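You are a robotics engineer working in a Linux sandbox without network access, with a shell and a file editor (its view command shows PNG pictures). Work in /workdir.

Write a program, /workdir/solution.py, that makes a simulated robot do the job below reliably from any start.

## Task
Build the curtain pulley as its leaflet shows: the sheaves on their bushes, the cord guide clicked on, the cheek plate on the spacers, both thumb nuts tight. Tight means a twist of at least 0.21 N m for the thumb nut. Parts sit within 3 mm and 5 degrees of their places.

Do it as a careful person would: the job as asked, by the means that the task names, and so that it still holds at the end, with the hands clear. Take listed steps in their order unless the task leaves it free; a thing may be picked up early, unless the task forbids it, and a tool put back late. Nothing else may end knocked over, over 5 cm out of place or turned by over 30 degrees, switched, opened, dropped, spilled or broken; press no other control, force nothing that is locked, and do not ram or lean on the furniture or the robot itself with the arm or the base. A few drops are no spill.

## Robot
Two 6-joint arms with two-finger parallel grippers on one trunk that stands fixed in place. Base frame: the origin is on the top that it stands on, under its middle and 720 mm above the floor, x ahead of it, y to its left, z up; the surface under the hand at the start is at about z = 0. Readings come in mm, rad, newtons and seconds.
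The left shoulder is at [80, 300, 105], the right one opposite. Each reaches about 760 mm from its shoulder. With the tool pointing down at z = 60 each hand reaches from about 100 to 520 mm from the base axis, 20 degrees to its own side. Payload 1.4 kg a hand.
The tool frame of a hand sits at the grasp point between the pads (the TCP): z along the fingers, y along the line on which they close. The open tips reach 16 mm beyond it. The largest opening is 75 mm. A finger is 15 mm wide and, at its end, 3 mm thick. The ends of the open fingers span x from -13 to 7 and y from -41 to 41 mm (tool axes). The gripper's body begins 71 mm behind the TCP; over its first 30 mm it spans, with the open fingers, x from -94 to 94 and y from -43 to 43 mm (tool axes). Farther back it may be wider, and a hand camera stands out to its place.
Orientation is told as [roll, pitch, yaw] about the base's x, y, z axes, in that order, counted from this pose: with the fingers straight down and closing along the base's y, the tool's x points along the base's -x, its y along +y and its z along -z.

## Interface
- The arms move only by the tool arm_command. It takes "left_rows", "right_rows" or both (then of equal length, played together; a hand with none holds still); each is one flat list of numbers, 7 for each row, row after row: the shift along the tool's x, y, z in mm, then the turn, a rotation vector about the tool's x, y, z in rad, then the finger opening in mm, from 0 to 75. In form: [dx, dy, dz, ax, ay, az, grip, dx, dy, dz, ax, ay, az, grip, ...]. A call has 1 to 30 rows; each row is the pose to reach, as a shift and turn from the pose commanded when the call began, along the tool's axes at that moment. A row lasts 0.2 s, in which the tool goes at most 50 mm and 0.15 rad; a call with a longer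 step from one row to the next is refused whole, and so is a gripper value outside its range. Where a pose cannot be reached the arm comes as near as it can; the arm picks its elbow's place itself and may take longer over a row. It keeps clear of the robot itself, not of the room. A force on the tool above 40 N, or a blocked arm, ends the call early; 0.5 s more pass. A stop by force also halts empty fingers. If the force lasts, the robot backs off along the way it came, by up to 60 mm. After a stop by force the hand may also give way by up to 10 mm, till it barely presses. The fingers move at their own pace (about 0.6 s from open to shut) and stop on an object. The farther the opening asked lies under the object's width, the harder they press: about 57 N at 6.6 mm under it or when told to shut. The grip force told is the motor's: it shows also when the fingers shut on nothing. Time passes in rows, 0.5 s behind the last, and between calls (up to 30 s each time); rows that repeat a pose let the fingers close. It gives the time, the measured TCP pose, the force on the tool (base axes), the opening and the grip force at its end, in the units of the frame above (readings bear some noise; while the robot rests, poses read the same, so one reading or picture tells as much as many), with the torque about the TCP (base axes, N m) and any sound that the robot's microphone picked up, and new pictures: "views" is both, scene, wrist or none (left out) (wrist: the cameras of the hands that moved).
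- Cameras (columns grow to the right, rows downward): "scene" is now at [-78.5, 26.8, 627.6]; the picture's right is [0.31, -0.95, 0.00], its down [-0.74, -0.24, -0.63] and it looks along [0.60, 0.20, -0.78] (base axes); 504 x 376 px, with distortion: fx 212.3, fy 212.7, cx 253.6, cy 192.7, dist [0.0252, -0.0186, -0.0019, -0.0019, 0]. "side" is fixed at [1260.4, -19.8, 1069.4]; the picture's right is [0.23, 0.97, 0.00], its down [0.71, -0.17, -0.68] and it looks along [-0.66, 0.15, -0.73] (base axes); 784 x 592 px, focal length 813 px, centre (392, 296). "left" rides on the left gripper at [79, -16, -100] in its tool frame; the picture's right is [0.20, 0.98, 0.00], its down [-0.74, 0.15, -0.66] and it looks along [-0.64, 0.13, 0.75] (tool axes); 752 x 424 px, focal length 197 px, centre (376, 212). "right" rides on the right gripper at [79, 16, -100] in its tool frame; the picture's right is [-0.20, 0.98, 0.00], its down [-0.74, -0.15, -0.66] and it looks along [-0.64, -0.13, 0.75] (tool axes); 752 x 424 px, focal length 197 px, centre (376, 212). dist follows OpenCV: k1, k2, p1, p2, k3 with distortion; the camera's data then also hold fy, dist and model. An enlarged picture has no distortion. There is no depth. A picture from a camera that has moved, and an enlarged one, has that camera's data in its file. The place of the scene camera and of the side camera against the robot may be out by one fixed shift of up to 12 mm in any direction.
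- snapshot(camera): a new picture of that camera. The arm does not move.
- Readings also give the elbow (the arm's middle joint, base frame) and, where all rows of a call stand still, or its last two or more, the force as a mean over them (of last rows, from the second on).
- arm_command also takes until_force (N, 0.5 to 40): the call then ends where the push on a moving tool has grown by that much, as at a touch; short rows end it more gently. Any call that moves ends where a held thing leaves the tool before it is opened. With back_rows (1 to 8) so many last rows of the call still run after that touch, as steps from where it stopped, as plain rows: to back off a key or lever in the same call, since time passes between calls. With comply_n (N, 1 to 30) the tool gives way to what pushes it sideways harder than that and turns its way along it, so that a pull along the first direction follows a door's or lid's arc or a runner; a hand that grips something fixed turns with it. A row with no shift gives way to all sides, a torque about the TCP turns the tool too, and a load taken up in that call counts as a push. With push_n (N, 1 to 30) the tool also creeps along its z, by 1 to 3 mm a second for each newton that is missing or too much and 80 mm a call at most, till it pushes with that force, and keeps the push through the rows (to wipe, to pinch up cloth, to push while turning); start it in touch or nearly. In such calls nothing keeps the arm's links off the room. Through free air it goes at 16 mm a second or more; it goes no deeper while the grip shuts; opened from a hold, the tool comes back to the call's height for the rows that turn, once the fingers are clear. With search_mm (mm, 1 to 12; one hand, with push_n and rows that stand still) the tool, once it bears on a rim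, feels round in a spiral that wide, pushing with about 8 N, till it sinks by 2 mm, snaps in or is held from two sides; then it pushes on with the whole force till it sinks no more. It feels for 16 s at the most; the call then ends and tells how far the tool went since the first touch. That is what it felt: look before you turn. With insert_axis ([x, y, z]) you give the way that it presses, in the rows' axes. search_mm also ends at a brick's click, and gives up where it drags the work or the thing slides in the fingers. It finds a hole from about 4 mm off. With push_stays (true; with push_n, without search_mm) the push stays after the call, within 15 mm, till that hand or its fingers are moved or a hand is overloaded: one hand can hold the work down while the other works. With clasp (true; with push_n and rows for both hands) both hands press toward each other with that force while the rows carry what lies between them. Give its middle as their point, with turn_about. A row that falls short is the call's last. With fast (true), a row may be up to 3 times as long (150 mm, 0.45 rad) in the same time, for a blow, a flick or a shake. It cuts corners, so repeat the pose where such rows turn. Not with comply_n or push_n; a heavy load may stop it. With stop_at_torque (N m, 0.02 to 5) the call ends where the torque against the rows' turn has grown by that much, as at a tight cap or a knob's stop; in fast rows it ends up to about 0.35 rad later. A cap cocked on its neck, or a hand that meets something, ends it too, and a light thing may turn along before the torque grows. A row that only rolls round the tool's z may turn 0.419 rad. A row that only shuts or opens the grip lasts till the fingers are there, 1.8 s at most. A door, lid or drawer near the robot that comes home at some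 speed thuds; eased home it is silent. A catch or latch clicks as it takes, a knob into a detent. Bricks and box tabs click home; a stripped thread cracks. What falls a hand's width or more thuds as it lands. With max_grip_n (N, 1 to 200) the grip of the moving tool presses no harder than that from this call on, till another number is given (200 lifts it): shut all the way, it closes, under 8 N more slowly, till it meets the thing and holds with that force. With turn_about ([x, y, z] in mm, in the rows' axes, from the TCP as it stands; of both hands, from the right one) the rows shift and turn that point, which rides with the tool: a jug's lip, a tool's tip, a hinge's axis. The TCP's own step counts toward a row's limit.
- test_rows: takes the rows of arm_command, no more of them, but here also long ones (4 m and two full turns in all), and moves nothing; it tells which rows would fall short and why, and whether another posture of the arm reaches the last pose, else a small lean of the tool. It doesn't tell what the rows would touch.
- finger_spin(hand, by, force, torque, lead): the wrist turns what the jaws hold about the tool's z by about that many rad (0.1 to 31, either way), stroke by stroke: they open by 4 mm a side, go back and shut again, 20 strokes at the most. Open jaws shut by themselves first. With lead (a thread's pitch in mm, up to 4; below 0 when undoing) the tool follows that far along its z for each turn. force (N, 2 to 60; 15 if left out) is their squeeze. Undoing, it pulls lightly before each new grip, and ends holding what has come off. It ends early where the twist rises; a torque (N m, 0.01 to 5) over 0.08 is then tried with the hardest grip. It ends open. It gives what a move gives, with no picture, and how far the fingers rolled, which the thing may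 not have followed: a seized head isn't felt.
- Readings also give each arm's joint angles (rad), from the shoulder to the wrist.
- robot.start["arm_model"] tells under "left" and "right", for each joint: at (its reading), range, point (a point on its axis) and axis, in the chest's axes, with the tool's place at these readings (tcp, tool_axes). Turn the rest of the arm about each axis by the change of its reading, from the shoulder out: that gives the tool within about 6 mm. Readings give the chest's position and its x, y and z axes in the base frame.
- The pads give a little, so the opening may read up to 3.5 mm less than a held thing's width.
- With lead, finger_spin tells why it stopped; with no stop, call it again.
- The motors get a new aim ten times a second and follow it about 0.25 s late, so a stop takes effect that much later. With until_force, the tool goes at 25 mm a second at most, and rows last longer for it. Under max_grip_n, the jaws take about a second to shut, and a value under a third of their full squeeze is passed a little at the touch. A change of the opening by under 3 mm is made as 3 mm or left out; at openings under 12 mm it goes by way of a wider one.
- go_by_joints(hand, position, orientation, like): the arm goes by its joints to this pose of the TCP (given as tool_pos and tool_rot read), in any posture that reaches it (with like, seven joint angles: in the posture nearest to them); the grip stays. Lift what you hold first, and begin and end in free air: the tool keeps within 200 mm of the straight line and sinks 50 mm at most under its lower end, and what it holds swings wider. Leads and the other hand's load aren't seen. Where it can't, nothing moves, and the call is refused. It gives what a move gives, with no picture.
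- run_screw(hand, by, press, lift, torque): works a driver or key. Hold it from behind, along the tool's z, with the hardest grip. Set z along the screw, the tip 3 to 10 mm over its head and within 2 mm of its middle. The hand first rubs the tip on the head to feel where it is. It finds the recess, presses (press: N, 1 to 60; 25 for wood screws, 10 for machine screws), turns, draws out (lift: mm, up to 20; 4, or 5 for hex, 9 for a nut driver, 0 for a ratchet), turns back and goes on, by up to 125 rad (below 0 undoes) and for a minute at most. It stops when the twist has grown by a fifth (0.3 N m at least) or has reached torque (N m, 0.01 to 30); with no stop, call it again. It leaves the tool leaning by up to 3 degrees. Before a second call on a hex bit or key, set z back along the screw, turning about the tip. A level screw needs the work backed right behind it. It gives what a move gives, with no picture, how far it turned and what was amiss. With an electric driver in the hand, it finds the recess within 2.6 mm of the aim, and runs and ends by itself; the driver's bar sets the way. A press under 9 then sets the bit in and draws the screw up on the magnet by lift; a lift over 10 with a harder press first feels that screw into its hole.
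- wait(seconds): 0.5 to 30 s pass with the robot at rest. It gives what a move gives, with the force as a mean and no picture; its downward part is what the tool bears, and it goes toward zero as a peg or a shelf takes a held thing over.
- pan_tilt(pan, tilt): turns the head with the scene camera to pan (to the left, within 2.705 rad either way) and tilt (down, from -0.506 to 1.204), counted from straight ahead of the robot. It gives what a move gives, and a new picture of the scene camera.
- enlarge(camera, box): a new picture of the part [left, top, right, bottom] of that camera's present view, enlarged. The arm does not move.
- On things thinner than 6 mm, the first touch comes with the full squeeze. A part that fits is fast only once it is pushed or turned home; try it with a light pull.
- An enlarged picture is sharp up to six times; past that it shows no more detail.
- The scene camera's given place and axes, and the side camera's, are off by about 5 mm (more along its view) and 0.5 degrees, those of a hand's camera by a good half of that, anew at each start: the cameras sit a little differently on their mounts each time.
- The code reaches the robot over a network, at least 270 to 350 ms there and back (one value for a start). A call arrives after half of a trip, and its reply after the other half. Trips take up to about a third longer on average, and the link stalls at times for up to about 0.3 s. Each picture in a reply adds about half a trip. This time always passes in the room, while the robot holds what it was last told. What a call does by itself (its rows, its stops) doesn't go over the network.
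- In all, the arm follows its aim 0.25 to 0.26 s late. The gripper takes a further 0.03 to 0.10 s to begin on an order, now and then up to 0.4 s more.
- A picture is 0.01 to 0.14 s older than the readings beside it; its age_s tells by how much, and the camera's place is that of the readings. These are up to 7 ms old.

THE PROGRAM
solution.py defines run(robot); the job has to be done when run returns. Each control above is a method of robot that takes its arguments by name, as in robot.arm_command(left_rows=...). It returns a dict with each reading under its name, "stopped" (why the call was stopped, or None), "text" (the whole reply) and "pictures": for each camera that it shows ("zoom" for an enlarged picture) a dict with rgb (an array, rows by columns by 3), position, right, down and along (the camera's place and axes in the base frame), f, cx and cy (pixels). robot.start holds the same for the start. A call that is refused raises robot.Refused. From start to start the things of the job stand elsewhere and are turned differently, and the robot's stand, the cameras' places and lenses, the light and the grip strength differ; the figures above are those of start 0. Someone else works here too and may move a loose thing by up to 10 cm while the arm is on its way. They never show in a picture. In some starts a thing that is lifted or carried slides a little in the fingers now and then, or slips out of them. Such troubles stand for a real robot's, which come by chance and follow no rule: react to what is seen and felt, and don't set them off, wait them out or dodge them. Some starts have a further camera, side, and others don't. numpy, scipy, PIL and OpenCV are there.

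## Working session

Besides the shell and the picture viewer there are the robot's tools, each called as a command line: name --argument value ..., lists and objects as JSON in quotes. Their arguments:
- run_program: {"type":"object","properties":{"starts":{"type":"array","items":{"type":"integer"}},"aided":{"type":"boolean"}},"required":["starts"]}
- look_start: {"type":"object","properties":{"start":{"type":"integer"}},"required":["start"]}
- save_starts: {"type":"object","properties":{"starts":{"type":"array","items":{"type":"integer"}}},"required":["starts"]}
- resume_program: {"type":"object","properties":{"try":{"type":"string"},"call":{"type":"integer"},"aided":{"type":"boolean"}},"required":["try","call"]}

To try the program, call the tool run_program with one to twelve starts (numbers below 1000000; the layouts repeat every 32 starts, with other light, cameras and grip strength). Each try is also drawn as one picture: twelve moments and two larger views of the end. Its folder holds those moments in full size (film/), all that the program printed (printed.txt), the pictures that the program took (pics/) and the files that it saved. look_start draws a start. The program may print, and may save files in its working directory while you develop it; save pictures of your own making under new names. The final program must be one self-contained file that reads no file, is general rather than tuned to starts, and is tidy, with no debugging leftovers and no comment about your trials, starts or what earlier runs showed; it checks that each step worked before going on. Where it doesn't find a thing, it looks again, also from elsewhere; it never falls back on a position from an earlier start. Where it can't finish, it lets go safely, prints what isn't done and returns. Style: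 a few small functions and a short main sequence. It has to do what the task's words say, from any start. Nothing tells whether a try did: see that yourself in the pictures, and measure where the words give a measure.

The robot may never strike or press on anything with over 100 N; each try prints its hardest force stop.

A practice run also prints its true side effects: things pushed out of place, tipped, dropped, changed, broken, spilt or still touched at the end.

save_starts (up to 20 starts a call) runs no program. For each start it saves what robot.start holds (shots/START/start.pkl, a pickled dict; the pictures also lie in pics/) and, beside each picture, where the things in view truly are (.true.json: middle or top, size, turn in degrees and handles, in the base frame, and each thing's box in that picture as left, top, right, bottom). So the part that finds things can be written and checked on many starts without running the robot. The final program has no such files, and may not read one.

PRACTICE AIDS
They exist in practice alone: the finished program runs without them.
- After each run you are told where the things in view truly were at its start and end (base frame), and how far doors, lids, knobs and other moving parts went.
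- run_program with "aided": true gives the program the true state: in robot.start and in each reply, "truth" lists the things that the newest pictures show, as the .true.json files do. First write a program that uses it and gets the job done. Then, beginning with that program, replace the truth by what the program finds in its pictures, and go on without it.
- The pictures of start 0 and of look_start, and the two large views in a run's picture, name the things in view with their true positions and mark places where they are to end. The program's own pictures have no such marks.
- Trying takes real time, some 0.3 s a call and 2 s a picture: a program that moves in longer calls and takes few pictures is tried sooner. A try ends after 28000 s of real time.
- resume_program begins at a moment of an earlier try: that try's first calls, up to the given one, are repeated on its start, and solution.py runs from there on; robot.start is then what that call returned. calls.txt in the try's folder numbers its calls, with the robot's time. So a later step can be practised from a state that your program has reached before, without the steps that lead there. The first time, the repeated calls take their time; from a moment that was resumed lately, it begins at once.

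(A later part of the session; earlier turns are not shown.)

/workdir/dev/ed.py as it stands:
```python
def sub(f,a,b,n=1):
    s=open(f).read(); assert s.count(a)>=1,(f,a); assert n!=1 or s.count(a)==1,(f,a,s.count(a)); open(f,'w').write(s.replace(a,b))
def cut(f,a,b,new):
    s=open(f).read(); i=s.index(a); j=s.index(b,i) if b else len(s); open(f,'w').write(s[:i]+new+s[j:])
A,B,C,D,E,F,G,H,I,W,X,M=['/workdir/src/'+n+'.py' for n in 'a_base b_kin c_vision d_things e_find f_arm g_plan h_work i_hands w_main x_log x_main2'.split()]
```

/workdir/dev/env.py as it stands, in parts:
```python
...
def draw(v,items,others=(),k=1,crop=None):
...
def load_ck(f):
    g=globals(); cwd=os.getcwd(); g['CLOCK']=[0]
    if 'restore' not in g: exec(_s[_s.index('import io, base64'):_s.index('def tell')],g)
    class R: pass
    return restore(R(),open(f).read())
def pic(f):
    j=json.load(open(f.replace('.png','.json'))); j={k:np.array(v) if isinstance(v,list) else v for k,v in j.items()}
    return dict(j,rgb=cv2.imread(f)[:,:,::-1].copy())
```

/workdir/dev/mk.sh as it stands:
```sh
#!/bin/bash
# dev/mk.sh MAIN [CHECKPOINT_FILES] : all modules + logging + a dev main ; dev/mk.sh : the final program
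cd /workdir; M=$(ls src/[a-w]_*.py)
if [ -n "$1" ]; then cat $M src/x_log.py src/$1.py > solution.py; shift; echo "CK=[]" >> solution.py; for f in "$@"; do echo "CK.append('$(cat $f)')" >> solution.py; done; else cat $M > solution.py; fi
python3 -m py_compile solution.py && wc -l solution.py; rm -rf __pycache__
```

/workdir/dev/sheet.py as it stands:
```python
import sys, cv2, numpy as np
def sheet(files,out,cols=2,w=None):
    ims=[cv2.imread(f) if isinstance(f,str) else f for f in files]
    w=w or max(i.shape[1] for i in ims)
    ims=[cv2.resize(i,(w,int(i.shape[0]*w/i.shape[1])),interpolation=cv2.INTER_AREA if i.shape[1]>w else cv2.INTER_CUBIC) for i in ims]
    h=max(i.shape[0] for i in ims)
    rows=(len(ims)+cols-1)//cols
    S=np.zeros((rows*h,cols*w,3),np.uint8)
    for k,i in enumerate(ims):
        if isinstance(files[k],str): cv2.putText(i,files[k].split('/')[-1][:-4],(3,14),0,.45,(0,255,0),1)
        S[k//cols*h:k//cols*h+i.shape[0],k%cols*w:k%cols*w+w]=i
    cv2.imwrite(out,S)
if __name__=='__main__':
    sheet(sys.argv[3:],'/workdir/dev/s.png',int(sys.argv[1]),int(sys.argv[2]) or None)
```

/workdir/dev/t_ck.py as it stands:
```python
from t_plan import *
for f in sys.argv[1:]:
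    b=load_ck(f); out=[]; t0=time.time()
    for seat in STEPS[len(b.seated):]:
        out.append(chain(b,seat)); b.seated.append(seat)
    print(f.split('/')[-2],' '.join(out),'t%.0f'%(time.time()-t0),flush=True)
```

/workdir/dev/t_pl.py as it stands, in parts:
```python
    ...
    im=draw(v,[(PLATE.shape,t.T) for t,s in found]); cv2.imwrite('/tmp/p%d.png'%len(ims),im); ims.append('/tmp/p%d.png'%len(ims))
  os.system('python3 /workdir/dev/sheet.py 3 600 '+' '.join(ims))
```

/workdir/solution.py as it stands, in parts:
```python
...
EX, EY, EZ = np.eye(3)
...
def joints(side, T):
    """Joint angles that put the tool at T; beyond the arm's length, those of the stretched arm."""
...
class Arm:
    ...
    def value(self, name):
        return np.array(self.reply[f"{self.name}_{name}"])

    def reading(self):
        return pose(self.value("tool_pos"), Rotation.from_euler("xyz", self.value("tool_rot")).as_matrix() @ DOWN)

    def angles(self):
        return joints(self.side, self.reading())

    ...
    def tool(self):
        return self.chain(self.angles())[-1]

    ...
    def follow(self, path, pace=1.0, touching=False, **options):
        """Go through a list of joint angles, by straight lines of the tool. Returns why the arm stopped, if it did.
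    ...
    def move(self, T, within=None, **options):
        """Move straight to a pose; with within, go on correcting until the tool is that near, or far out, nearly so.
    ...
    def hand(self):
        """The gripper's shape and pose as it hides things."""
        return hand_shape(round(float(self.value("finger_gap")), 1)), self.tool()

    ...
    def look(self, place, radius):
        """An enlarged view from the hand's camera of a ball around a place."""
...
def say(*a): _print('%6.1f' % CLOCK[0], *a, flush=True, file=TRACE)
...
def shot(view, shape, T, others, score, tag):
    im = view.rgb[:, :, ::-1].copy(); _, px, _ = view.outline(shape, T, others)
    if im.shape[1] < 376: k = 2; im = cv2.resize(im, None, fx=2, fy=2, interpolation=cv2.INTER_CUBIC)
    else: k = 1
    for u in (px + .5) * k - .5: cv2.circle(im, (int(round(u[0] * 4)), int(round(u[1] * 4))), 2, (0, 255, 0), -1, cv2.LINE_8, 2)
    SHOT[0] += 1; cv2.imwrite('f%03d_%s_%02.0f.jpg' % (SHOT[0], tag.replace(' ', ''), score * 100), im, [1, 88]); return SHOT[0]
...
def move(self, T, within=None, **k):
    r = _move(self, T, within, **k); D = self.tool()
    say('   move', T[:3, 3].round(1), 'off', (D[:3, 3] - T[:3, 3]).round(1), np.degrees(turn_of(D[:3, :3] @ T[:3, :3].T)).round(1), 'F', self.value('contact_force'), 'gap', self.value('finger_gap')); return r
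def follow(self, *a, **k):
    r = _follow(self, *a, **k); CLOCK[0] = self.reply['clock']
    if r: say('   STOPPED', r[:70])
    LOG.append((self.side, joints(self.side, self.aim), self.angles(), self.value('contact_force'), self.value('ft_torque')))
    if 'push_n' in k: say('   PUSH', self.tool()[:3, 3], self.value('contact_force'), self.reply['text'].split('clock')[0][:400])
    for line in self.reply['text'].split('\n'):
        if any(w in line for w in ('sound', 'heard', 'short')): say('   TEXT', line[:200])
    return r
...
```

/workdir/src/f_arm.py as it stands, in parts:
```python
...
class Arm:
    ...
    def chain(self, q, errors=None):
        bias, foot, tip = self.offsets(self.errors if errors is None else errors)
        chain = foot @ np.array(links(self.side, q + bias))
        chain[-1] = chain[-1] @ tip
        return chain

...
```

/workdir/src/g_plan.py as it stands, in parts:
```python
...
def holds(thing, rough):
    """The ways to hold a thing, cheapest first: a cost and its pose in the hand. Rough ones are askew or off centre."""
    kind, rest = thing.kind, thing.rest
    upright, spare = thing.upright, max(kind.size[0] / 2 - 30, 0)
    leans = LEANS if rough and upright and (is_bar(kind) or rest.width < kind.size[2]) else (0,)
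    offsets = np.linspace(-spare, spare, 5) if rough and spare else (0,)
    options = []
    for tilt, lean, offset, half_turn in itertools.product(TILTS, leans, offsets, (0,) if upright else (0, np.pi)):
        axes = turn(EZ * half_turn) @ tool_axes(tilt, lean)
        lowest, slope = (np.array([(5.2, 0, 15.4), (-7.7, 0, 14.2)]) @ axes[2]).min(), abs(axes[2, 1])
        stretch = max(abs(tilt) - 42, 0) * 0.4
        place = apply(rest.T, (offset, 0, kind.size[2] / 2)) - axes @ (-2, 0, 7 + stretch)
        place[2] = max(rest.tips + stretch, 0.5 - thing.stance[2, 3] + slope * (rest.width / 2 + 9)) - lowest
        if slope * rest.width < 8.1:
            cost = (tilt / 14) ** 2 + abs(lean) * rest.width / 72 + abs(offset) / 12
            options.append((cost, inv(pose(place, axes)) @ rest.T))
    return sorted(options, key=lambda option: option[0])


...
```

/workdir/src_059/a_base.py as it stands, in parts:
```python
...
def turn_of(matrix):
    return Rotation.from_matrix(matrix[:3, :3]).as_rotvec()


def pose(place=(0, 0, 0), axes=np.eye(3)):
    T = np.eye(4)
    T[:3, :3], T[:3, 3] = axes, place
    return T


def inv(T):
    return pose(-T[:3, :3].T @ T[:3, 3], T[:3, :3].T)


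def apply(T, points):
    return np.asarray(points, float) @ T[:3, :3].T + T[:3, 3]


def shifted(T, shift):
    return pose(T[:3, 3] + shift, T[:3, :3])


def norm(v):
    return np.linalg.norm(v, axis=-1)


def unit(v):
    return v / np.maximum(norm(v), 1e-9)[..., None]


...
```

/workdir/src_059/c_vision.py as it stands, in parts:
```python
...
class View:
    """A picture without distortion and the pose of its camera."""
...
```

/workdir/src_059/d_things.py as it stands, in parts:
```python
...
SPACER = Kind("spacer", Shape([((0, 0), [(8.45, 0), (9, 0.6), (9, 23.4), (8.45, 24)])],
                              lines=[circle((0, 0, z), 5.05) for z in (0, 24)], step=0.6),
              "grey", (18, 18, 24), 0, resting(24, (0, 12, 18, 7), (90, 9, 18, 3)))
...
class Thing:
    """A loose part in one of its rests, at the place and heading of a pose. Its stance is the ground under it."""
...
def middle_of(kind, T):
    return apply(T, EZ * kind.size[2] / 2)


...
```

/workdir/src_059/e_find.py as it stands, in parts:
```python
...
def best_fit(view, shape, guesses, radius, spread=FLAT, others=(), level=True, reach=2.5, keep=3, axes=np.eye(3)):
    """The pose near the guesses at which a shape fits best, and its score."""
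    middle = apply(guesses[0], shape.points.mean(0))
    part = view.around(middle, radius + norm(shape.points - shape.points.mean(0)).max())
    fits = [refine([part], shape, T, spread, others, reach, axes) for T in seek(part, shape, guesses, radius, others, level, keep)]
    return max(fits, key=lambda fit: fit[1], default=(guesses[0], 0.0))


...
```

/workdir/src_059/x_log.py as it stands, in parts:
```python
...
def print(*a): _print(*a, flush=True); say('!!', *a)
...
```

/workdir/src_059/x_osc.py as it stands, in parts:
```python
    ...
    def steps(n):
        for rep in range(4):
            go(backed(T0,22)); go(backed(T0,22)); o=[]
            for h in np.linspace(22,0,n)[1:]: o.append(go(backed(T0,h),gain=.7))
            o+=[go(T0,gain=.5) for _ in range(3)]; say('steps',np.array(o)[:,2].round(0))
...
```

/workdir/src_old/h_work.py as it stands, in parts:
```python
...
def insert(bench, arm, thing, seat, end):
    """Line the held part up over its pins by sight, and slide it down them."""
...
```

```bash
cd /workdir && cat > /tmp/e2.py <<'EOF'
import sys; sys.path.insert(0,'/workdir/dev')
from ed import *
sub(G,'''        place = apply(rest.T, (offset, 0, kind.size[2] / 2)) - axes @ (-2, 0, 7 + stretch)
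        place[2] = max(rest.tips + stretch, 0.5 - thing.stance[2, 3] + slope * (rest.width / 2 + 9)) - lowest
''','''        middle = apply(rest.T, (offset, 0, kind.size[2] / 2))
        place = middle - axes @ (-2, 0, 7 + stretch / 2)
        place[2] = max(rest.tips + stretch, 0.5 - thing.stance[2, 3] + slope * (rest.width / 2 + 9)) - lowest
        place[1] += (middle - place) @ axes[:, 1] / axes[1, 1]
''')
EOF
python3 /tmp/e2.py; cd dev; cat > t_hold.py <<'EOF'
from t_plan import *
t=Thing(SPACER,SPACER.rests[0],pose())
for c,h in holds(t,True):
    T=inv(h); tilt=np.degrees(np.arccos(-T[2,2]))
    if tilt>50: print('%.1f t%.0f lean %.0f'%(c,tilt,np.degrees(np.arcsin(T[2,1]))),'middle in hand',middle_of(SPACER,h),'tcp z %.1f'%T[2,3])
EOF
python3 t_hold.py; (python3 t_ck.py ../runs/054_start73/ck_350* ../runs/054_start105/ck_341* ../runs/054_start137/ck_389* ../runs/054_start169/ck_313* > /tmp/a.txt 2>&1 &) ; timeout 560 python3 t_ck.py ../runs/054_start131/ck_374* ../runs/054_start259/ck_140* ../runs/054_start127/ck_732* ; cat /tmp/a.txt
```

```text
14.3 t53 lean 0 middle in hand [ 5.093  0.    14.545] tcp z 24.8
16.0 t56 lean 0 middle in hand [ 6.042  0.    15.224] tcp z 25.5
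17.8 t54 lean 8 middle in hand [ 5.005 -0.    14.64 ] tcp z 24.5
17.8 t54 lean -8 middle in hand [ 5.005  0.    14.64 ] tcp z 24.5
18.3 t53 lean 17 middle in hand [ 3.262  0.    13.471] tcp z 22.5
18.3 t53 lean -17 middle in hand [ 3.262  0.    13.471] tcp z 22.5
18.3 t53 lean 17 middle in hand [-5.897  0.    12.104] tcp z 23.7
18.3 t53 lean -17 middle in hand [-5.897  0.    12.104] tcp z 23.7
19.5 t57 lean 8 middle in hand [ 5.965  0.    15.337] tcp z 25.3
19.5 t57 lean -8 middle in hand [ 5.965  0.    15.337] tcp z 25.3
20.8 t57 lean 15 middle in hand [ 4.791  0.    14.894] tcp z 23.9
20.8 t57 lean -15 middle in hand [ 4.791 -0.    14.894] tcp z 23.9
22.3 t60 lean 27 middle in hand [ 2.705 -0.    13.9  ] tcp z 20.9
22.3 t60 lean -27 middle in hand [ 2.705  0.    13.9  ] tcp z 20.9
22.3 t60 lean 27 middle in hand [-5.433 -0.    12.359] tcp z 22.2
22.3 t60 lean -27 middle in hand [-5.433  0.    12.359] tcp z 22.2
22.5 t60 lean 14 middle in hand [ 5.779  0.    15.638] tcp z 24.7
22.5 t60 lean -14 middle in hand [ 5.779  0.    15.638] tcp z 24.7
24.8 t63 lean 24 middle in hand [ 4.328  0.    15.616] tcp z 22.4
24.8 t63 lean -24 middle in hand [ 4.328  0.    15.616] tcp z 22.4
26.5 t65 lean 22 middle in hand [ 5.375  0.    16.494] tcp z 23.3
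26.5 t65 lean -22 middle in hand [ 5.375  0.    16.494] tcp z 23.3
054_start131 NUDGE<r21t53e77>r2 <r1>r3 <r31L10e47>r2 r7 r4 t13
054_start259 l10 r5 l5 r5 NUDGE<r18t53e77>r2 <r1>r3 <r30L10e48>r2 r7 r4 t15
054_start127 l18t53 t2
054_start73 NUDGE<l29L-27t60e67>r1 <l1>l1 <l16L-11>l1 l4 l5 t19
```

```bash
cd /workdir && cat > /tmp/e2.py <<'EOF'
import sys; sys.path.insert(0,'/workdir/dev')
from ed import *
sub(G,'''        middle = apply(rest.T, (offset, 0, kind.size[2] / 2))
        place = middle - axes @ (-2, 0, 7 + stretch / 2)
        place[2] = max(rest.tips + stretch, 0.5 - thing.stance[2, 3] + slope * (rest.width / 2 + 9)) - lowest
        place[1] += (middle - place) @ axes[:, 1] / axes[1, 1]
''','''        place = apply(rest.T, (offset, 0, kind.size[2] / 2)) - axes @ (-2, 0, 7 + stretch)
        place[2] = max(rest.tips + stretch, 0.5 - thing.stance[2, 3] + slope * (rest.width / 2 + 9)) - lowest
''')
EOF
python3 /tmp/e2.py; dev/mk.sh x_main2 runs/054_start73/ck_350_spacer.txt && cat >> solution.py <<'EOF'
MORE=1
def close_on(arm,kind,rest,T):
    def peek(tag):
        view=arm.look(middle_of(kind,T),25)
        shot(view,kind.shape,T,[arm.hand()],0,tag)
        say('PEEK',tag,'middle in hand',middle_of(kind,inv(arm.tool())@T),'gap',arm.value('finger_gap'),'force',arm.value('gripper_force'),'q',arm.angles())
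    peek('open')
    for g in (32,28,24,20,16,0):
        arm.gap=float(g); arm.follow([joints(arm.side,arm.aim)]*4,touching=True,max_grip_n=6); peek('g%d'%g)
    arm.follow([joints(arm.side,arm.aim)]*4,touching=True,max_grip_n=200); peek('full')
    raise SystemExit
EOF
```

```text
1779 solution.py
```

resume_program --try "054_start73" --call 350

```text
start 73: the program ran to its end; ended at 724 s after 58 calls; force stops 0; side effects: none; picture: runs/063_start73/film.png
truly, at the start (base frame, mm): bronze bush middle [293.0, -10.0, 12.0], turned -24.0 degrees; red sheave wheel middle [95.0, 62.0, 9.0], turned 63.0 degrees; spacer sleeve middle [438.0, 406.0, 12.0], turned -173.0 degrees; bronze bush middle [203.0, 278.0, 12.0], turned 45.0 degrees; white sheave wheel middle [306.0, 368.0, 9.0], turned -144.0 degrees; spacer sleeve middle [744.0, 159.0, 12.0], turned -18.0 degrees; cheek plate middle [612.0, 303.0, 19.0], turned -113.0 degrees; thumb nut middle [470.0, 81.0, 9.0], turned -149.0 degrees; thumb nut middle [111.0, 180.0, 9.0], turned 122.0 degrees; cord guide middle [246.0, 195.0, 9.0], turned -147.0 degrees; pulley frame middle [374.0, 149.0, 29.0], turned -135.0 degrees; batten rest middle [612.0, 303.0, 8.0], turned -113.0 degrees; curtain pulley leaflet middle [597.0, -42.0, 133.0], turned -134.0 degrees; pinspot leaflet middle [832.0, -309.0, 133.0], turned 45.0 degrees
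truly, at the end (base frame, mm): bronze bush middle [404.0, 177.0, 20.0], turned 5.0 degrees; red sheave wheel middle [404.0, 177.0, 20.0], turned 170.0 degrees; spacer sleeve middle [440.0, 213.0, 20.0], turned -164.0 degrees; bronze bush middle [346.0, 119.0, 20.0], turned -31.0 degrees; white sheave wheel middle [346.0, 119.0, 20.0], turned -160.0 degrees; spacer sleeve middle [746.0, 159.0, 12.0], turned -19.0 degrees; cheek plate middle [612.0, 303.0, 19.0], turned -113.0 degrees; thumb nut middle [457.0, 81.0, 9.0], turned -151.0 degrees; thumb nut middle [111.0, 180.0, 9.0], turned 122.0 degrees; cord guide middle [246.0, 195.0, 9.0], turned -147.0 degrees; batten rest middle [612.0, 303.0, 8.0], turned -113.0 degrees; curtain pulley leaflet middle [615.0, -59.0, 133.0], turned -139.0 degrees; pulley frame middle [374.0, 149.0, 29.0], turned -135.0 degrees
```

```bash
cd /workdir; d=$(ls -d runs/063*); grep -n "pick\|move\|grip\|!!\|plan\|fit spacer\|PEEK\|found" $d/trace.txt | cut -c1-220 | head -60; python3 dev/sheet.py 4 470 $d/f*_open_* $d/f*_g[0-9]*_* $d/f*_full_*
```

```text
4: 624.3    grip 0.0 40.9
5: 636.0    move [615.8 136.2  34. ] off [ 1.4 -1.6  0.9] [-0.1 -0.   0.1] F [ 1.3 -0.4 -0.5] gap 0.0
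6: 639.2    move [660.8  92.2  34. ] off [ 3.4  7.9 11.8] [ 0.3 -1.3  0.8] F [-3.2  1.9  0.9] gap 0.0
7: 640.8    move [587.8 136.2  69. ] off [ 3.8 -9.1 -8.7] [-1.2 -0.2 -0.6] F [ 2.8 -2.2  0.2] gap 0.0
10: 663.2 found [('gui', 1, 244, 198, 9), ('pla', 0, 611, 305, 19), ('spa', 0, 744, 161, 12), ('nut', 0, 455, 84, 9), ('nut', 0, 108, 183, 9)] frame [373.62 151.84] leaflet [609.84 -55.92] -139.0 MISSING []
13: 663.2 plan l 39 t60
14: 663.2 pick  
15: 698.5    fit spacer [2] 0.93 [ 0.01 -0.    0.01 -0.04 -0.06  0.  ]
16: 701.3    move [717.3 171.   45.8] off [-1.6  1.   1.6] [ 0.  -0.   0.1] F [-5.1  0.9 -0.9] gap 35.9
17: 702.3    move [720.6 169.8  41.8] off [-3.2 -0.2  4. ] [-0.  -0.1 -0. ] F [-6.5  0.7 -0.6] gap 35.9
18: 703.3    move [723.  168.8  38.8] off [-0.7  0.3  5.6] [-0.  -0.1 -0. ] F [-3.   0.6  0.2] gap 35.9
19: 704.3    move [725.5 167.9  35.8] off [-2.5  1.2 -0.9] [0.2 0.7 0. ] F [-1.8  0.7  0.7] gap 35.9
20: 705.4    move [727.9 167.   32.8] off [-2.5  0.3 -0.3] [-0.1  0.1 -0. ] F [ 5.8 -0.2 -1.2] gap 35.9
21: 706.4    move [730.4 166.1  29.8] off [-0.2  0.9  6.5] [-0.2 -0.4  0. ] F [ 3.5 -0.5  0.3] gap 35.9
22: 707.4    move [732.8 165.2  26.8] off [-2.8  2.  -1.9] [-0.1  0.6 -0. ] F [-0.8  0.4  0. ] gap 35.9
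23: 708.4    move [735.3 164.3  23.8] off [-1.8  0.8 -1.4] [-0.1  0.4 -0.1] F [ 5.5 -0.1 -0.8] gap 35.9
24: 708.4 PEEK open middle in hand [ 0.32  1.3  13.3 ] gap 35.9 force 0.1 q [-0.14  1.31  0.49  0.38  0.15 -0.4 ]
25: 710.5 PEEK g32 middle in hand [ 3.38  1.79 13.79] gap 32.9 force 0.0 q [-0.14  1.31  0.5   0.37  0.15 -0.4 ]
26: 712.7 PEEK g28 middle in hand [ 4.03  3.62 14.34] gap 27.0 force 0.0 q [-0.14  1.31  0.49  0.38  0.15 -0.4 ]
27: 714.8 PEEK g24 middle in hand [ 2.41  2.67 13.36] gap 23.2 force 0.2 q [-0.14  1.32  0.47  0.39  0.15 -0.4 ]
28: 716.9 PEEK g20 middle in hand [ 8.72  6.43 16.57] gap 19.2 force 0.0 q [-0.14  1.28  0.54  0.34  0.15 -0.4 ]
29: 719.0 PEEK g16 middle in hand [ 2.11  2.78 13.68] gap 15.1 force 0.1 q [-0.14  1.31  0.5   0.37  0.15 -0.4 ]
30: 721.6 PEEK g0 middle in hand [ 7.22  5.57 16.09] gap 0.0 force 8.6 q [-0.14  1.28  0.54  0.34  0.15 -0.4 ]
31: 723.7 PEEK full middle in hand [ 7.44  5.67 16.12] gap 0.0 force 8.5 q [-0.14  1.28  0.55  0.34  0.15 -0.4 ]
```

View /workdir/dev/s.png

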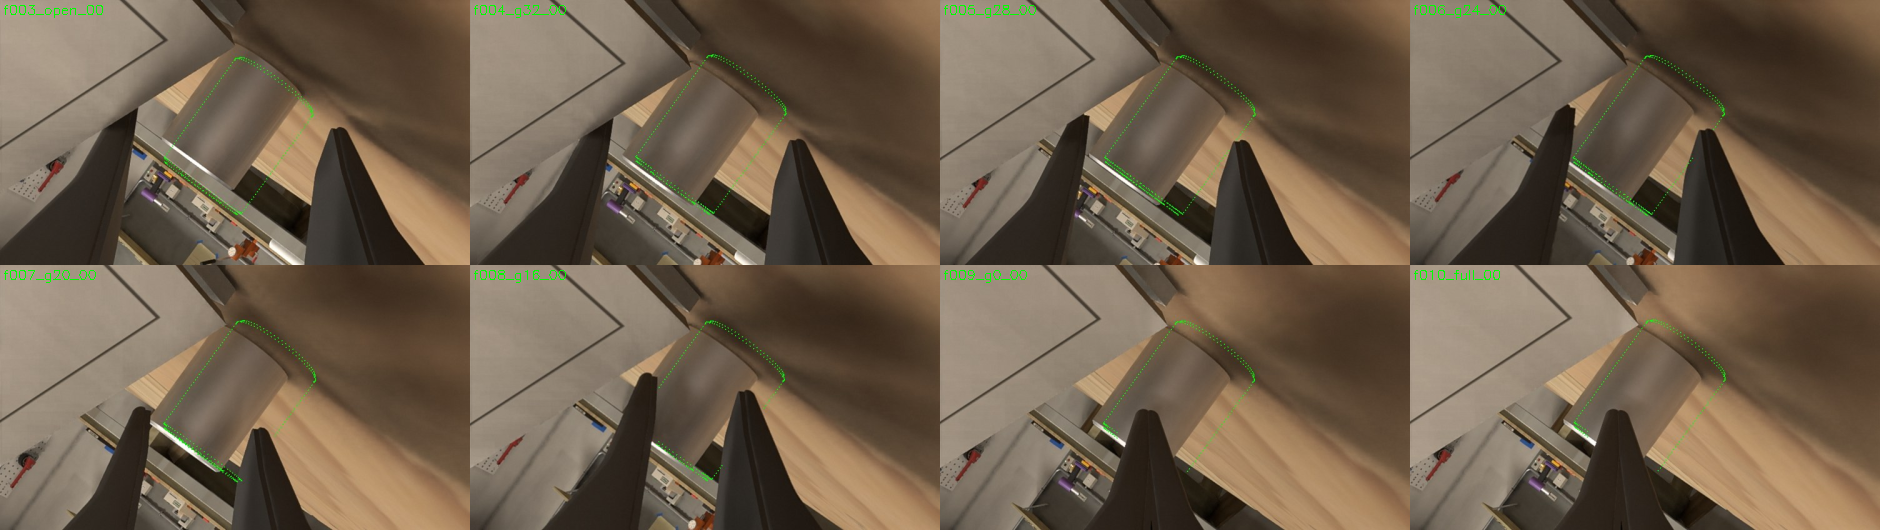

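```bash
cd /workdir/dev && cat > t_peek.py <<'EOF'
from env import *
b=load_ck('/workdir/runs/054_start73/ck_350_spacer.txt'); arm=b.arms[1]
print('errors',arm.errors*np.repeat([100,100,1,100,1,100],3)); print('mount diff',(inv(arm.told_mount)@arm.mount)[:3,3],turn_of(inv(arm.told_mount)@arm.mount))
fs=sorted(glob.glob('/workdir/runs/063_start73/pics/*_zoom.png'))[-9:]
ims=[]; T=None
for f in fs:
    v=View(pic(f)); reading=v.told@inv(arm.told_mount); tool=arm.chain(joints(1,reading))[-1]; v.camera=tool@arm.mount
    G=pose((744,161.5,1)) if T is None else T
    eye=v.camera[:3,3]; ray=unit(middle_of(SPACER,G)-eye); fits=[]
    for s in range(-6,16,3):
        S,sc=best_fit(v,SPACER.shape,[shifted(G,ray*s)],6,[2,2,2,.008,.008,.001],[],level=False,reach=1.2,keep=4); fits.append((sc,S))
    sc,S=max(fits,key=lambda x:x[0])
    if T is None: T=S
    print(f[-12:],'%.2f'%sc,'world',middle_of(SPACER,S),'hand',middle_of(SPACER,inv(tool)@S),'dist %.1f'%norm(middle_of(SPACER,S)-eye),'q',joints(1,reading),[(round(a,2),round(norm(middle_of(SPACER,X)-eye))) for a,X in fits])
    ims.append(draw(v,[(SPACER.shape,S)]))
cv2.imwrite('/workdir/dev/s.png',np.vstack([np.hstack([cv2.resize(i,(627,353)) for i in ims[k:k+3]]) for k in (0,3,6)]))
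EOF
python3 t_peek.py
```

```text
errors [  0.942   0.116   0.111  -9.089   4.87   -3.725 -22.714   9.932   2.185   0.859  -0.173   0.132   0.312   0.128   0.293   0.183   0.262  -0.052]
mount diff [-1.497  0.728 -0.929] [-0.004  0.003  0.003]
428_zoom.png 0.93 world [744.623 161.467  14.302] hand [ 8.433 12.938 57.376] dist 176.2 q [-0.142  1.031  0.915  0.244  0.15  -0.392] [(0.92, 176), (0.93, 176), (0.93, 176), (0.84, 178), (0.85, 178), (0.84, 178), (0.46, 185), (0.41, 190)]
438_zoom.png 0.89 world [754.606 158.482  14.812] hand [-1.636  0.494 22.761] dist 148.8 q [-0.144  1.324  0.466  0.39   0.149 -0.402] [(0.56, 133), (0.59, 137), (0.61, 140), (0.72, 143), (0.7, 150), (0.89, 149), (0.84, 151), (0.67, 152)]
440_zoom.png 0.67 world [761.648 158.254  15.606] hand [-6.399  0.161 28.057] dist 155.7 q [-0.145  1.319  0.478  0.381  0.147 -0.401] [(0.48, 133), (0.53, 134), (0.48, 139), (0.6, 144), (0.58, 147), (0.57, 147), (0.53, 150), (0.67, 156)]
442_zoom.png 0.68 world [761.876 158.308  15.593] hand [-5.111  1.684 28.756] dist 155.8 q [-0.146  1.328  0.451  0.4    0.146 -0.401] [(0.59, 133), (0.59, 136), (0.6, 139), (0.61, 142), (0.61, 146), (0.6, 149), (0.67, 156), (0.68, 156)]
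444_zoom.png 0.67 world [762.107 158.242  15.683] hand [-7.281  0.613 28.308] dist 156.5 q [-0.146  1.328  0.457  0.397  0.146 -0.402] [(0.48, 132), (0.48, 136), (0.45, 139), (0.45, 143), (0.51, 147), (0.56, 149), (0.67, 156), (0.67, 157)]
446_zoom.png 0.72 world [757.892 158.427  15.637] hand [ 1.679  4.243 27.984] dist 152.0 q [-0.145  1.291  0.516  0.355  0.147 -0.401] [(0.56, 133), (0.54, 134), (0.53, 139), (0.53, 142), (0.64, 149), (0.71, 152), (0.71, 152), (0.72, 152)]
448_zoom.png 0.58 world [761.313 158.754  15.313] hand [-6.841  1.238 27.623] dist 155.7 q [-0.146  1.318  0.48   0.38   0.147 -0.401] [(0.48, 134), (0.49, 139), (0.42, 140), (0.47, 141), (0.5, 146), (0.45, 149), (0.58, 156), (0.53, 156)]
450_zoom.png 0.65 world [758.043 159.061  15.359] hand [ 0.233  4.215 27.315] dist 152.1 q [-0.146  1.291  0.522  0.349  0.146 -0.402] [(0.44, 132), (0.39, 136), (0.51, 138), (0.47, 141), (0.42, 145), (0.59, 151), (0.65, 152), (0.58, 154)]
452_zoom.png 0.56 world [759.511 159.147  15.432] hand [-0.482  4.431 28.452] dist 153.5 q [-0.146  1.292  0.521  0.349  0.146 -0.402] [(0.39, 134), (0.5, 137), (0.45, 140), (0.44, 141), (0.52, 151), (0.51, 151), (0.56, 153), (0.56, 154)]
```

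View /workdir/dev/s.png

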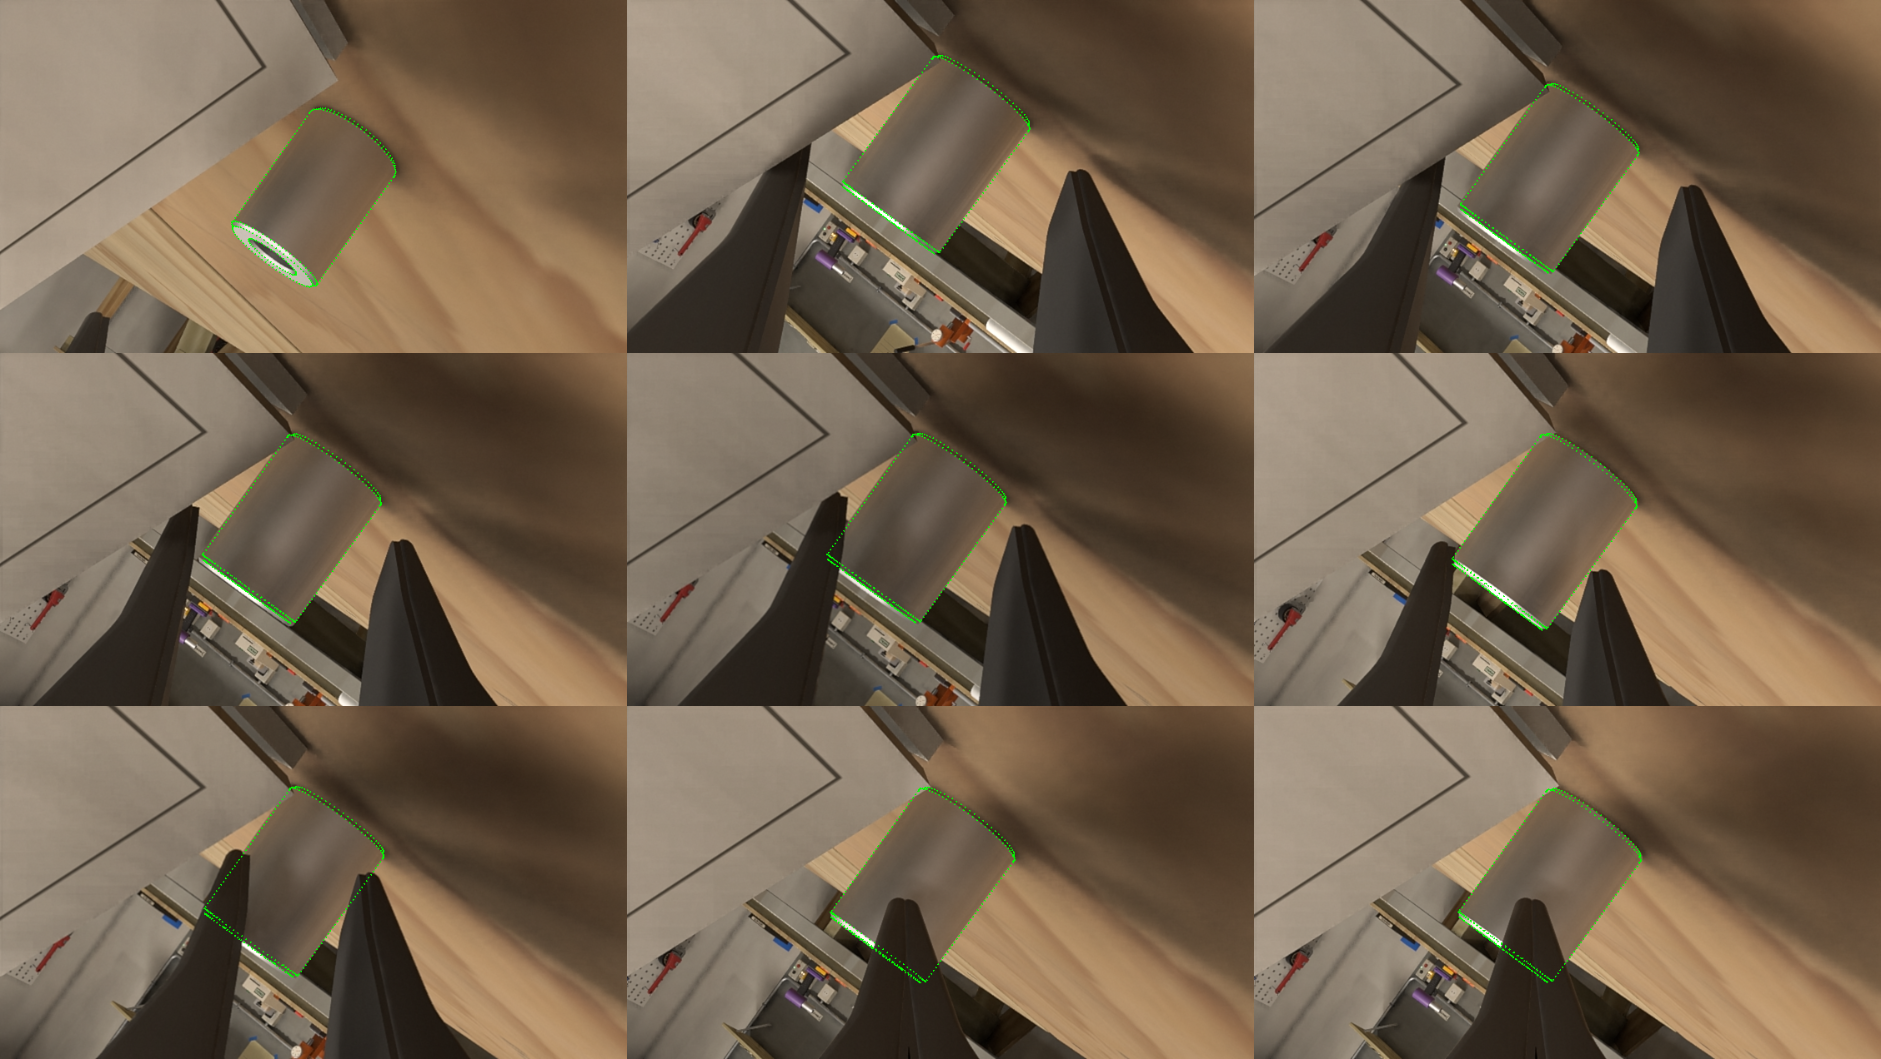

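```bash
cd /workdir && dev/mk.sh x_main2 runs/054_start73/ck_350_spacer.txt && cat >> solution.py <<'EOF'
MORE=1
def come_down(arm,target):
    way=unit((target[:3,3]-(60,300,0))*(1,1,0)); out=[]
    for s in (-90,-75,-60,-45,-35,-25,-15,-8,-2,3,-15,-35,-60):
        G=shifted(target,way*s+EZ*32); arm.move(G,1.0)
        v=arm.look(np.array([744,161,12.]),30)
        out.append((s,arm.reading(),arm.value('joint angles'),dict(rgb=v.rgb,f=v.f,cx=v.centre[0]+.5,cy=v.centre[1]+.5,told=v.told)))
        say('STEP',s,arm.angles(),arm.value('joint angles'))
    pickle.dump(out,open('steps.pkl','wb'))
    raise SystemExit
EOF
```

```text
1779 solution.py
```

resume_program --try "054_start73" --call 350

```text
start 73: the program ran to its end; ended at 742 s after 90 calls; force stops 0; side effects: none; picture: runs/064_start73/film.png
truly, at the start (base frame, mm): bronze bush middle [293.0, -10.0, 12.0], turned -24.0 degrees; red sheave wheel middle [95.0, 62.0, 9.0], turned 63.0 degrees; spacer sleeve middle [438.0, 406.0, 12.0], turned -173.0 degrees; bronze bush middle [203.0, 278.0, 12.0], turned 45.0 degrees; white sheave wheel middle [306.0, 368.0, 9.0], turned -144.0 degrees; spacer sleeve middle [744.0, 159.0, 12.0], turned -18.0 degrees; cheek plate middle [612.0, 303.0, 19.0], turned -113.0 degrees; thumb nut middle [470.0, 81.0, 9.0], turned -149.0 degrees; thumb nut middle [111.0, 180.0, 9.0], turned 122.0 degrees; cord guide middle [246.0, 195.0, 9.0], turned -147.0 degrees; pulley frame middle [374.0, 149.0, 29.0], turned -135.0 degrees; batten rest middle [612.0, 303.0, 8.0], turned -113.0 degrees; curtain pulley leaflet middle [597.0, -42.0, 133.0], turned -134.0 degrees; pinspot leaflet middle [832.0, -309.0, 133.0], turned 45.0 degrees
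truly, at the end (base frame, mm): bronze bush middle [403.0, 177.0, 20.0], turned 6.0 degrees; red sheave wheel middle [404.0, 177.0, 20.0], turned 171.0 degrees; spacer sleeve middle [439.0, 213.0, 20.0], turned -164.0 degrees; bronze bush middle [345.0, 119.0, 20.0], turned -31.0 degrees; white sheave wheel middle [346.0, 119.0, 20.0], turned -159.0 degrees; spacer sleeve middle [744.0, 159.0, 12.0], turned -18.0 degrees; cheek plate middle [612.0, 303.0, 19.0], turned -113.0 degrees; thumb nut middle [457.0, 80.0, 9.0], turned -135.0 degrees; thumb nut middle [111.0, 180.0, 9.0], turned 122.0 degrees; cord guide middle [246.0, 195.0, 9.0], turned -147.0 degrees; batten rest middle [612.0, 303.0, 8.0], turned -113.0 degrees; curtain pulley leaflet middle [617.0, -60.0, 133.0], turned -139.0 degrees; pulley frame middle [373.0, 149.0, 29.0], turned -135.0 degrees
```

```bash
cd /workdir/dev; cat > t_steps.py <<'EOF'
from env import *
b=load_ck('/workdir/runs/054_start73/ck_350_spacer.txt'); arm=b.arms[1]
out=pickle.load(open(sorted(glob.glob('/workdir/runs/*/steps.pkl'))[-1],'rb')); ims=[]
for s,R,ja,p in out:
    t=p['told']; v=View(dict(p,position=t[:3,3],right=t[:3,0],down=t[:3,1],along=t[:3,2])); q=joints(1,R); tool=arm.chain(q)[-1]; v.camera=tool@arm.mount
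    G=pose((744,161.5,1)); eye=v.camera[:3,3]; ray=unit(middle_of(SPACER,G)-eye); fits=[]
    for k in range(-9,16,3):
        S,sc=best_fit(v,SPACER.shape,[shifted(G,ray*k)],8,[3,3,3,.008,.008,.001],[],level=False,reach=1.2,keep=3); fits.append((sc,S))
    sc,S=max(fits,key=lambda x:x[0])
    print(s,'%.2f'%sc,'world',middle_of(SPACER,S).round(1),'dist %.0f'%norm(middle_of(SPACER,S)-eye),'q',q,'read',ja)
    ims.append(draw(v,[(SPACER.shape,S)]))
EOF
python3 t_steps.py
```

```text
-90 0.93 world [741.4 160.7  14.1] dist 228 q [-0.136  0.763  1.405  0.013  0.157 -0.396] read [0.136 0.763 0.    1.407 0.01  1.412 0.396]
-75 0.94 world [741.7 160.7  14.2] dist 211 q [-0.136  0.83   1.294  0.056  0.147 -0.396] read [0.136 0.829 0.    1.295 0.056 1.422 0.396]
-60 0.94 world [742.3 160.4  14.1] dist 197 q [-0.137  0.896  1.175  0.108  0.152 -0.394] read [0.138 0.895 0.    1.178 0.105 1.419 0.394]
-45 0.94 world [743.  160.6  13.6] dist 184 q [-0.139  0.972  1.03   0.181  0.15  -0.397] read [0.14  0.97  0.    1.033 0.18  1.421 0.398]
-35 0.92 world [743.6 160.4  13.9] dist 176 q [-0.143  1.022  0.935  0.226  0.149 -0.398] read [0.143 1.021 0.    0.935 0.227 1.422 0.398]
-25 0.93 world [745.3 161.   14.5] dist 167 q [-0.142  1.093  0.804  0.29   0.151 -0.397] read [0.143 1.091 0.    0.81  0.286 1.422 0.398]
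-15 0.94 world [747.1 160.1  15.5] dist 160 q [-0.144  1.151  0.698  0.332  0.145 -0.4  ] read [0.145 1.152 0.    0.698 0.332 1.426 0.4  ]
-8 0.93 world [750.9 159.8  15.6] dist 158 q [-0.145  1.216  0.562  0.404  0.145 -0.399] read [0.145 1.215 0.    0.564 0.403 1.426 0.4  ]
-2 0.27 world [742.8 159.8  18.2] dist 141 q [-0.145  1.378  0.24   0.552  0.144 -0.399] read [0.145 1.358 0.    0.283 0.531 1.424 0.4  ]
3 0.25 world [747.6 158.8  12.3] dist 150 q [-0.146  1.318  0.317  0.508  0.145 -0.398] read [0.147 1.318 0.    0.319 0.508 1.428 0.4  ]
-15 0.94 world [748.1 160.4  15. ] dist 158 q [-0.143  1.173  0.647  0.354  0.143 -0.398] read [0.143 1.173 0.    0.649 0.354 1.429 0.398]
-35 0.93 world [744.2 162.5  15.3] dist 174 q [-0.142  1.026  0.927  0.227  0.142 -0.399] read [0.141 1.025 0.    0.93  0.225 1.428 0.4  ]
-60 0.93 world [742.4 161.9  14.1] dist 199 q [-0.14   0.892  1.179  0.111  0.15  -0.392] read [0.14  0.892 0.    1.182 0.108 1.421 0.393]
```

```bash
cd /workdir/dev
cat > t_err.py <<'EOF'
from env import *
for d in sorted(glob.glob('/workdir/runs/05[24]_start*')):
    f=sorted(glob.glob(d+'/ck_*'))[0]; b=load_ck(f)
    print(d[-12:],*[(a.errors*np.repeat([100,100,1,100,1,100],3))[:9].round(0) for a in b.arms])
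EOF
python3 t_err.py; cat /tmp/a.txt
```

```text
/052_start33 [ -0.   1.  -0.  -7.  -1.   8. -25.  -9.   1.] [  0.   1.  -1.  -2.   2.   1. -12.  -2.  -0.]
/052_start57 [-0.  1.  0.  0.  0. -4.  1. -7. -2.] [ 1.  0. -0. -2.  3. -2. -5. -5. -2.]
/052_start59 [-0. -1.  1.  0. -2.  2. 10.  5. -2.] [ 1. -0.  0.  6.  1. -1. 21.  8. -3.]
/052_start60 [ -0.   0.   1.  -6.   1.   2.  -8. -11.   3.] [-0.  1. -0.  1.  1. -8.  8. -4. -5.]
/052_start62 [ -0.  -0.   0.  -5.  -2.  -5. -10.   0.   0.] [ 1.  0.  0.  2.  1.  5.  4.  1. -1.]
/052_start67 [ -1.   1.   2.   2.  -2.  -0.   7. -10.  -4.] [ -1.   0.   1.  -6.  -4.  -3. -13.  -9.   2.]
/052_start72 [-0. -1.  1. -1.  0. -1.  4. 11. -1.] [ -0.   0.   0.  -7.  -1.  -1. -13.  14.   3.]
/052_start79 [-0. -1.  0.  2.  1.  3. -3. -1. -3.] [-1.  1.  1.  1. -3.  6.  4. -4. -0.]
/052_start85 [ -2.  -1.   0.   5.  -4.  -4.  -2. -11.  -3.] [ -1.   1.  -1.  -1.  -1.  -0. -12.  -7.  -2.]
/052_start90 [ 2.  1. -0. -3.  5. -1. -8. -2. -1.] [ 1.  1.  0.  0.  2.  4. -3. -1. -2.]
/052_start93 [ 1.  1.  0.  1.  3.  2. -7. -2. -2.] [  1.  -0.   0.  -5.   0.  -4. -26.  -1.  -1.]
/052_start95 [ 0.  1.  1. -2.  4. -1.  1. -4. -1.] [ -0.   1.  -2.  -3.  -1.   7.  -5. -11.  -4.]
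054_start105 [  0.  -1.   1.   1.   0.  -5. -11.  -4.   1.] [  1.   1.  -1.  -8.   5.  -5. -35.   6.  -0.]
054_start127 [ 0.  1.  0. -2.  4. -1. -9.  0. -2.] [ -1.   1.  -1.  -4.  -2.   6. -13.  -6.  -2.]
054_start131 [ 0.  0.  2.  2. -1.  0. 10. -1. -2.] [ -1.  -0.   1.  -5.  -4.  -3. -16.   1.   1.]
054_start137 [-0. -1.  0.  1. -0. -6.  9. -2. -1.] [  1.   0.  -0.  -9.   5.  -4. -15.   5.   2.]
054_start169 [ 1. -1.  1.  1.  0. -5.  1.  2.  0.] [  1.   0.  -0.  -9.   5.  -5. -25.  10.   2.]
054_start259 [-2.  1.  2.  2. -2. -0.  2. -6. -1.] [ -2.  -0.   0.  -5.  -4.  -4. -13.  -5.  -1.]
/054_start64 [ 1.  0.  2. -3.  1. -6.  4.  0.  2.] [ 0.  1.  1.  6.  2.  2. 21.  2. -3.]
/054_start73 [-0. -1.  1.  1. -0. -6.  1.  4. -0.] [  1.   0.   0.  -9.   5.  -4. -23.  10.   2.]
/054_start86 [ -0.   0.  -1.  -7.  -0.   6. -14.  -7.   0.] [-1.  1.  1.  2. -1.  8. 15. -2. -3.]
/054_start99 [-1. -0.  3.  1. -2. -0.  2.  8.  0.] [ -0.   1.  -0.  -5.  -4.  -3. -23.   9.   0.]
054_start73 NUDGE<l29L-27t60e67>r1 <l1>l1 <l16L-11>l1 l4 l5 t19
054_start105 NUDGE<l29L-27t60e65>r1 <l1>l1 <l16L-11>l1 l4 l4 t19
054_start137 NUDGE<l31L-27t60e59>r2 <l1>l1 <l16L-11>l1 l5 l4 t19
054_start169 NUDGE<l30L-27t60e63>r1 <l1>l1 <l16L-11>l1 l5 l5 t20
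```

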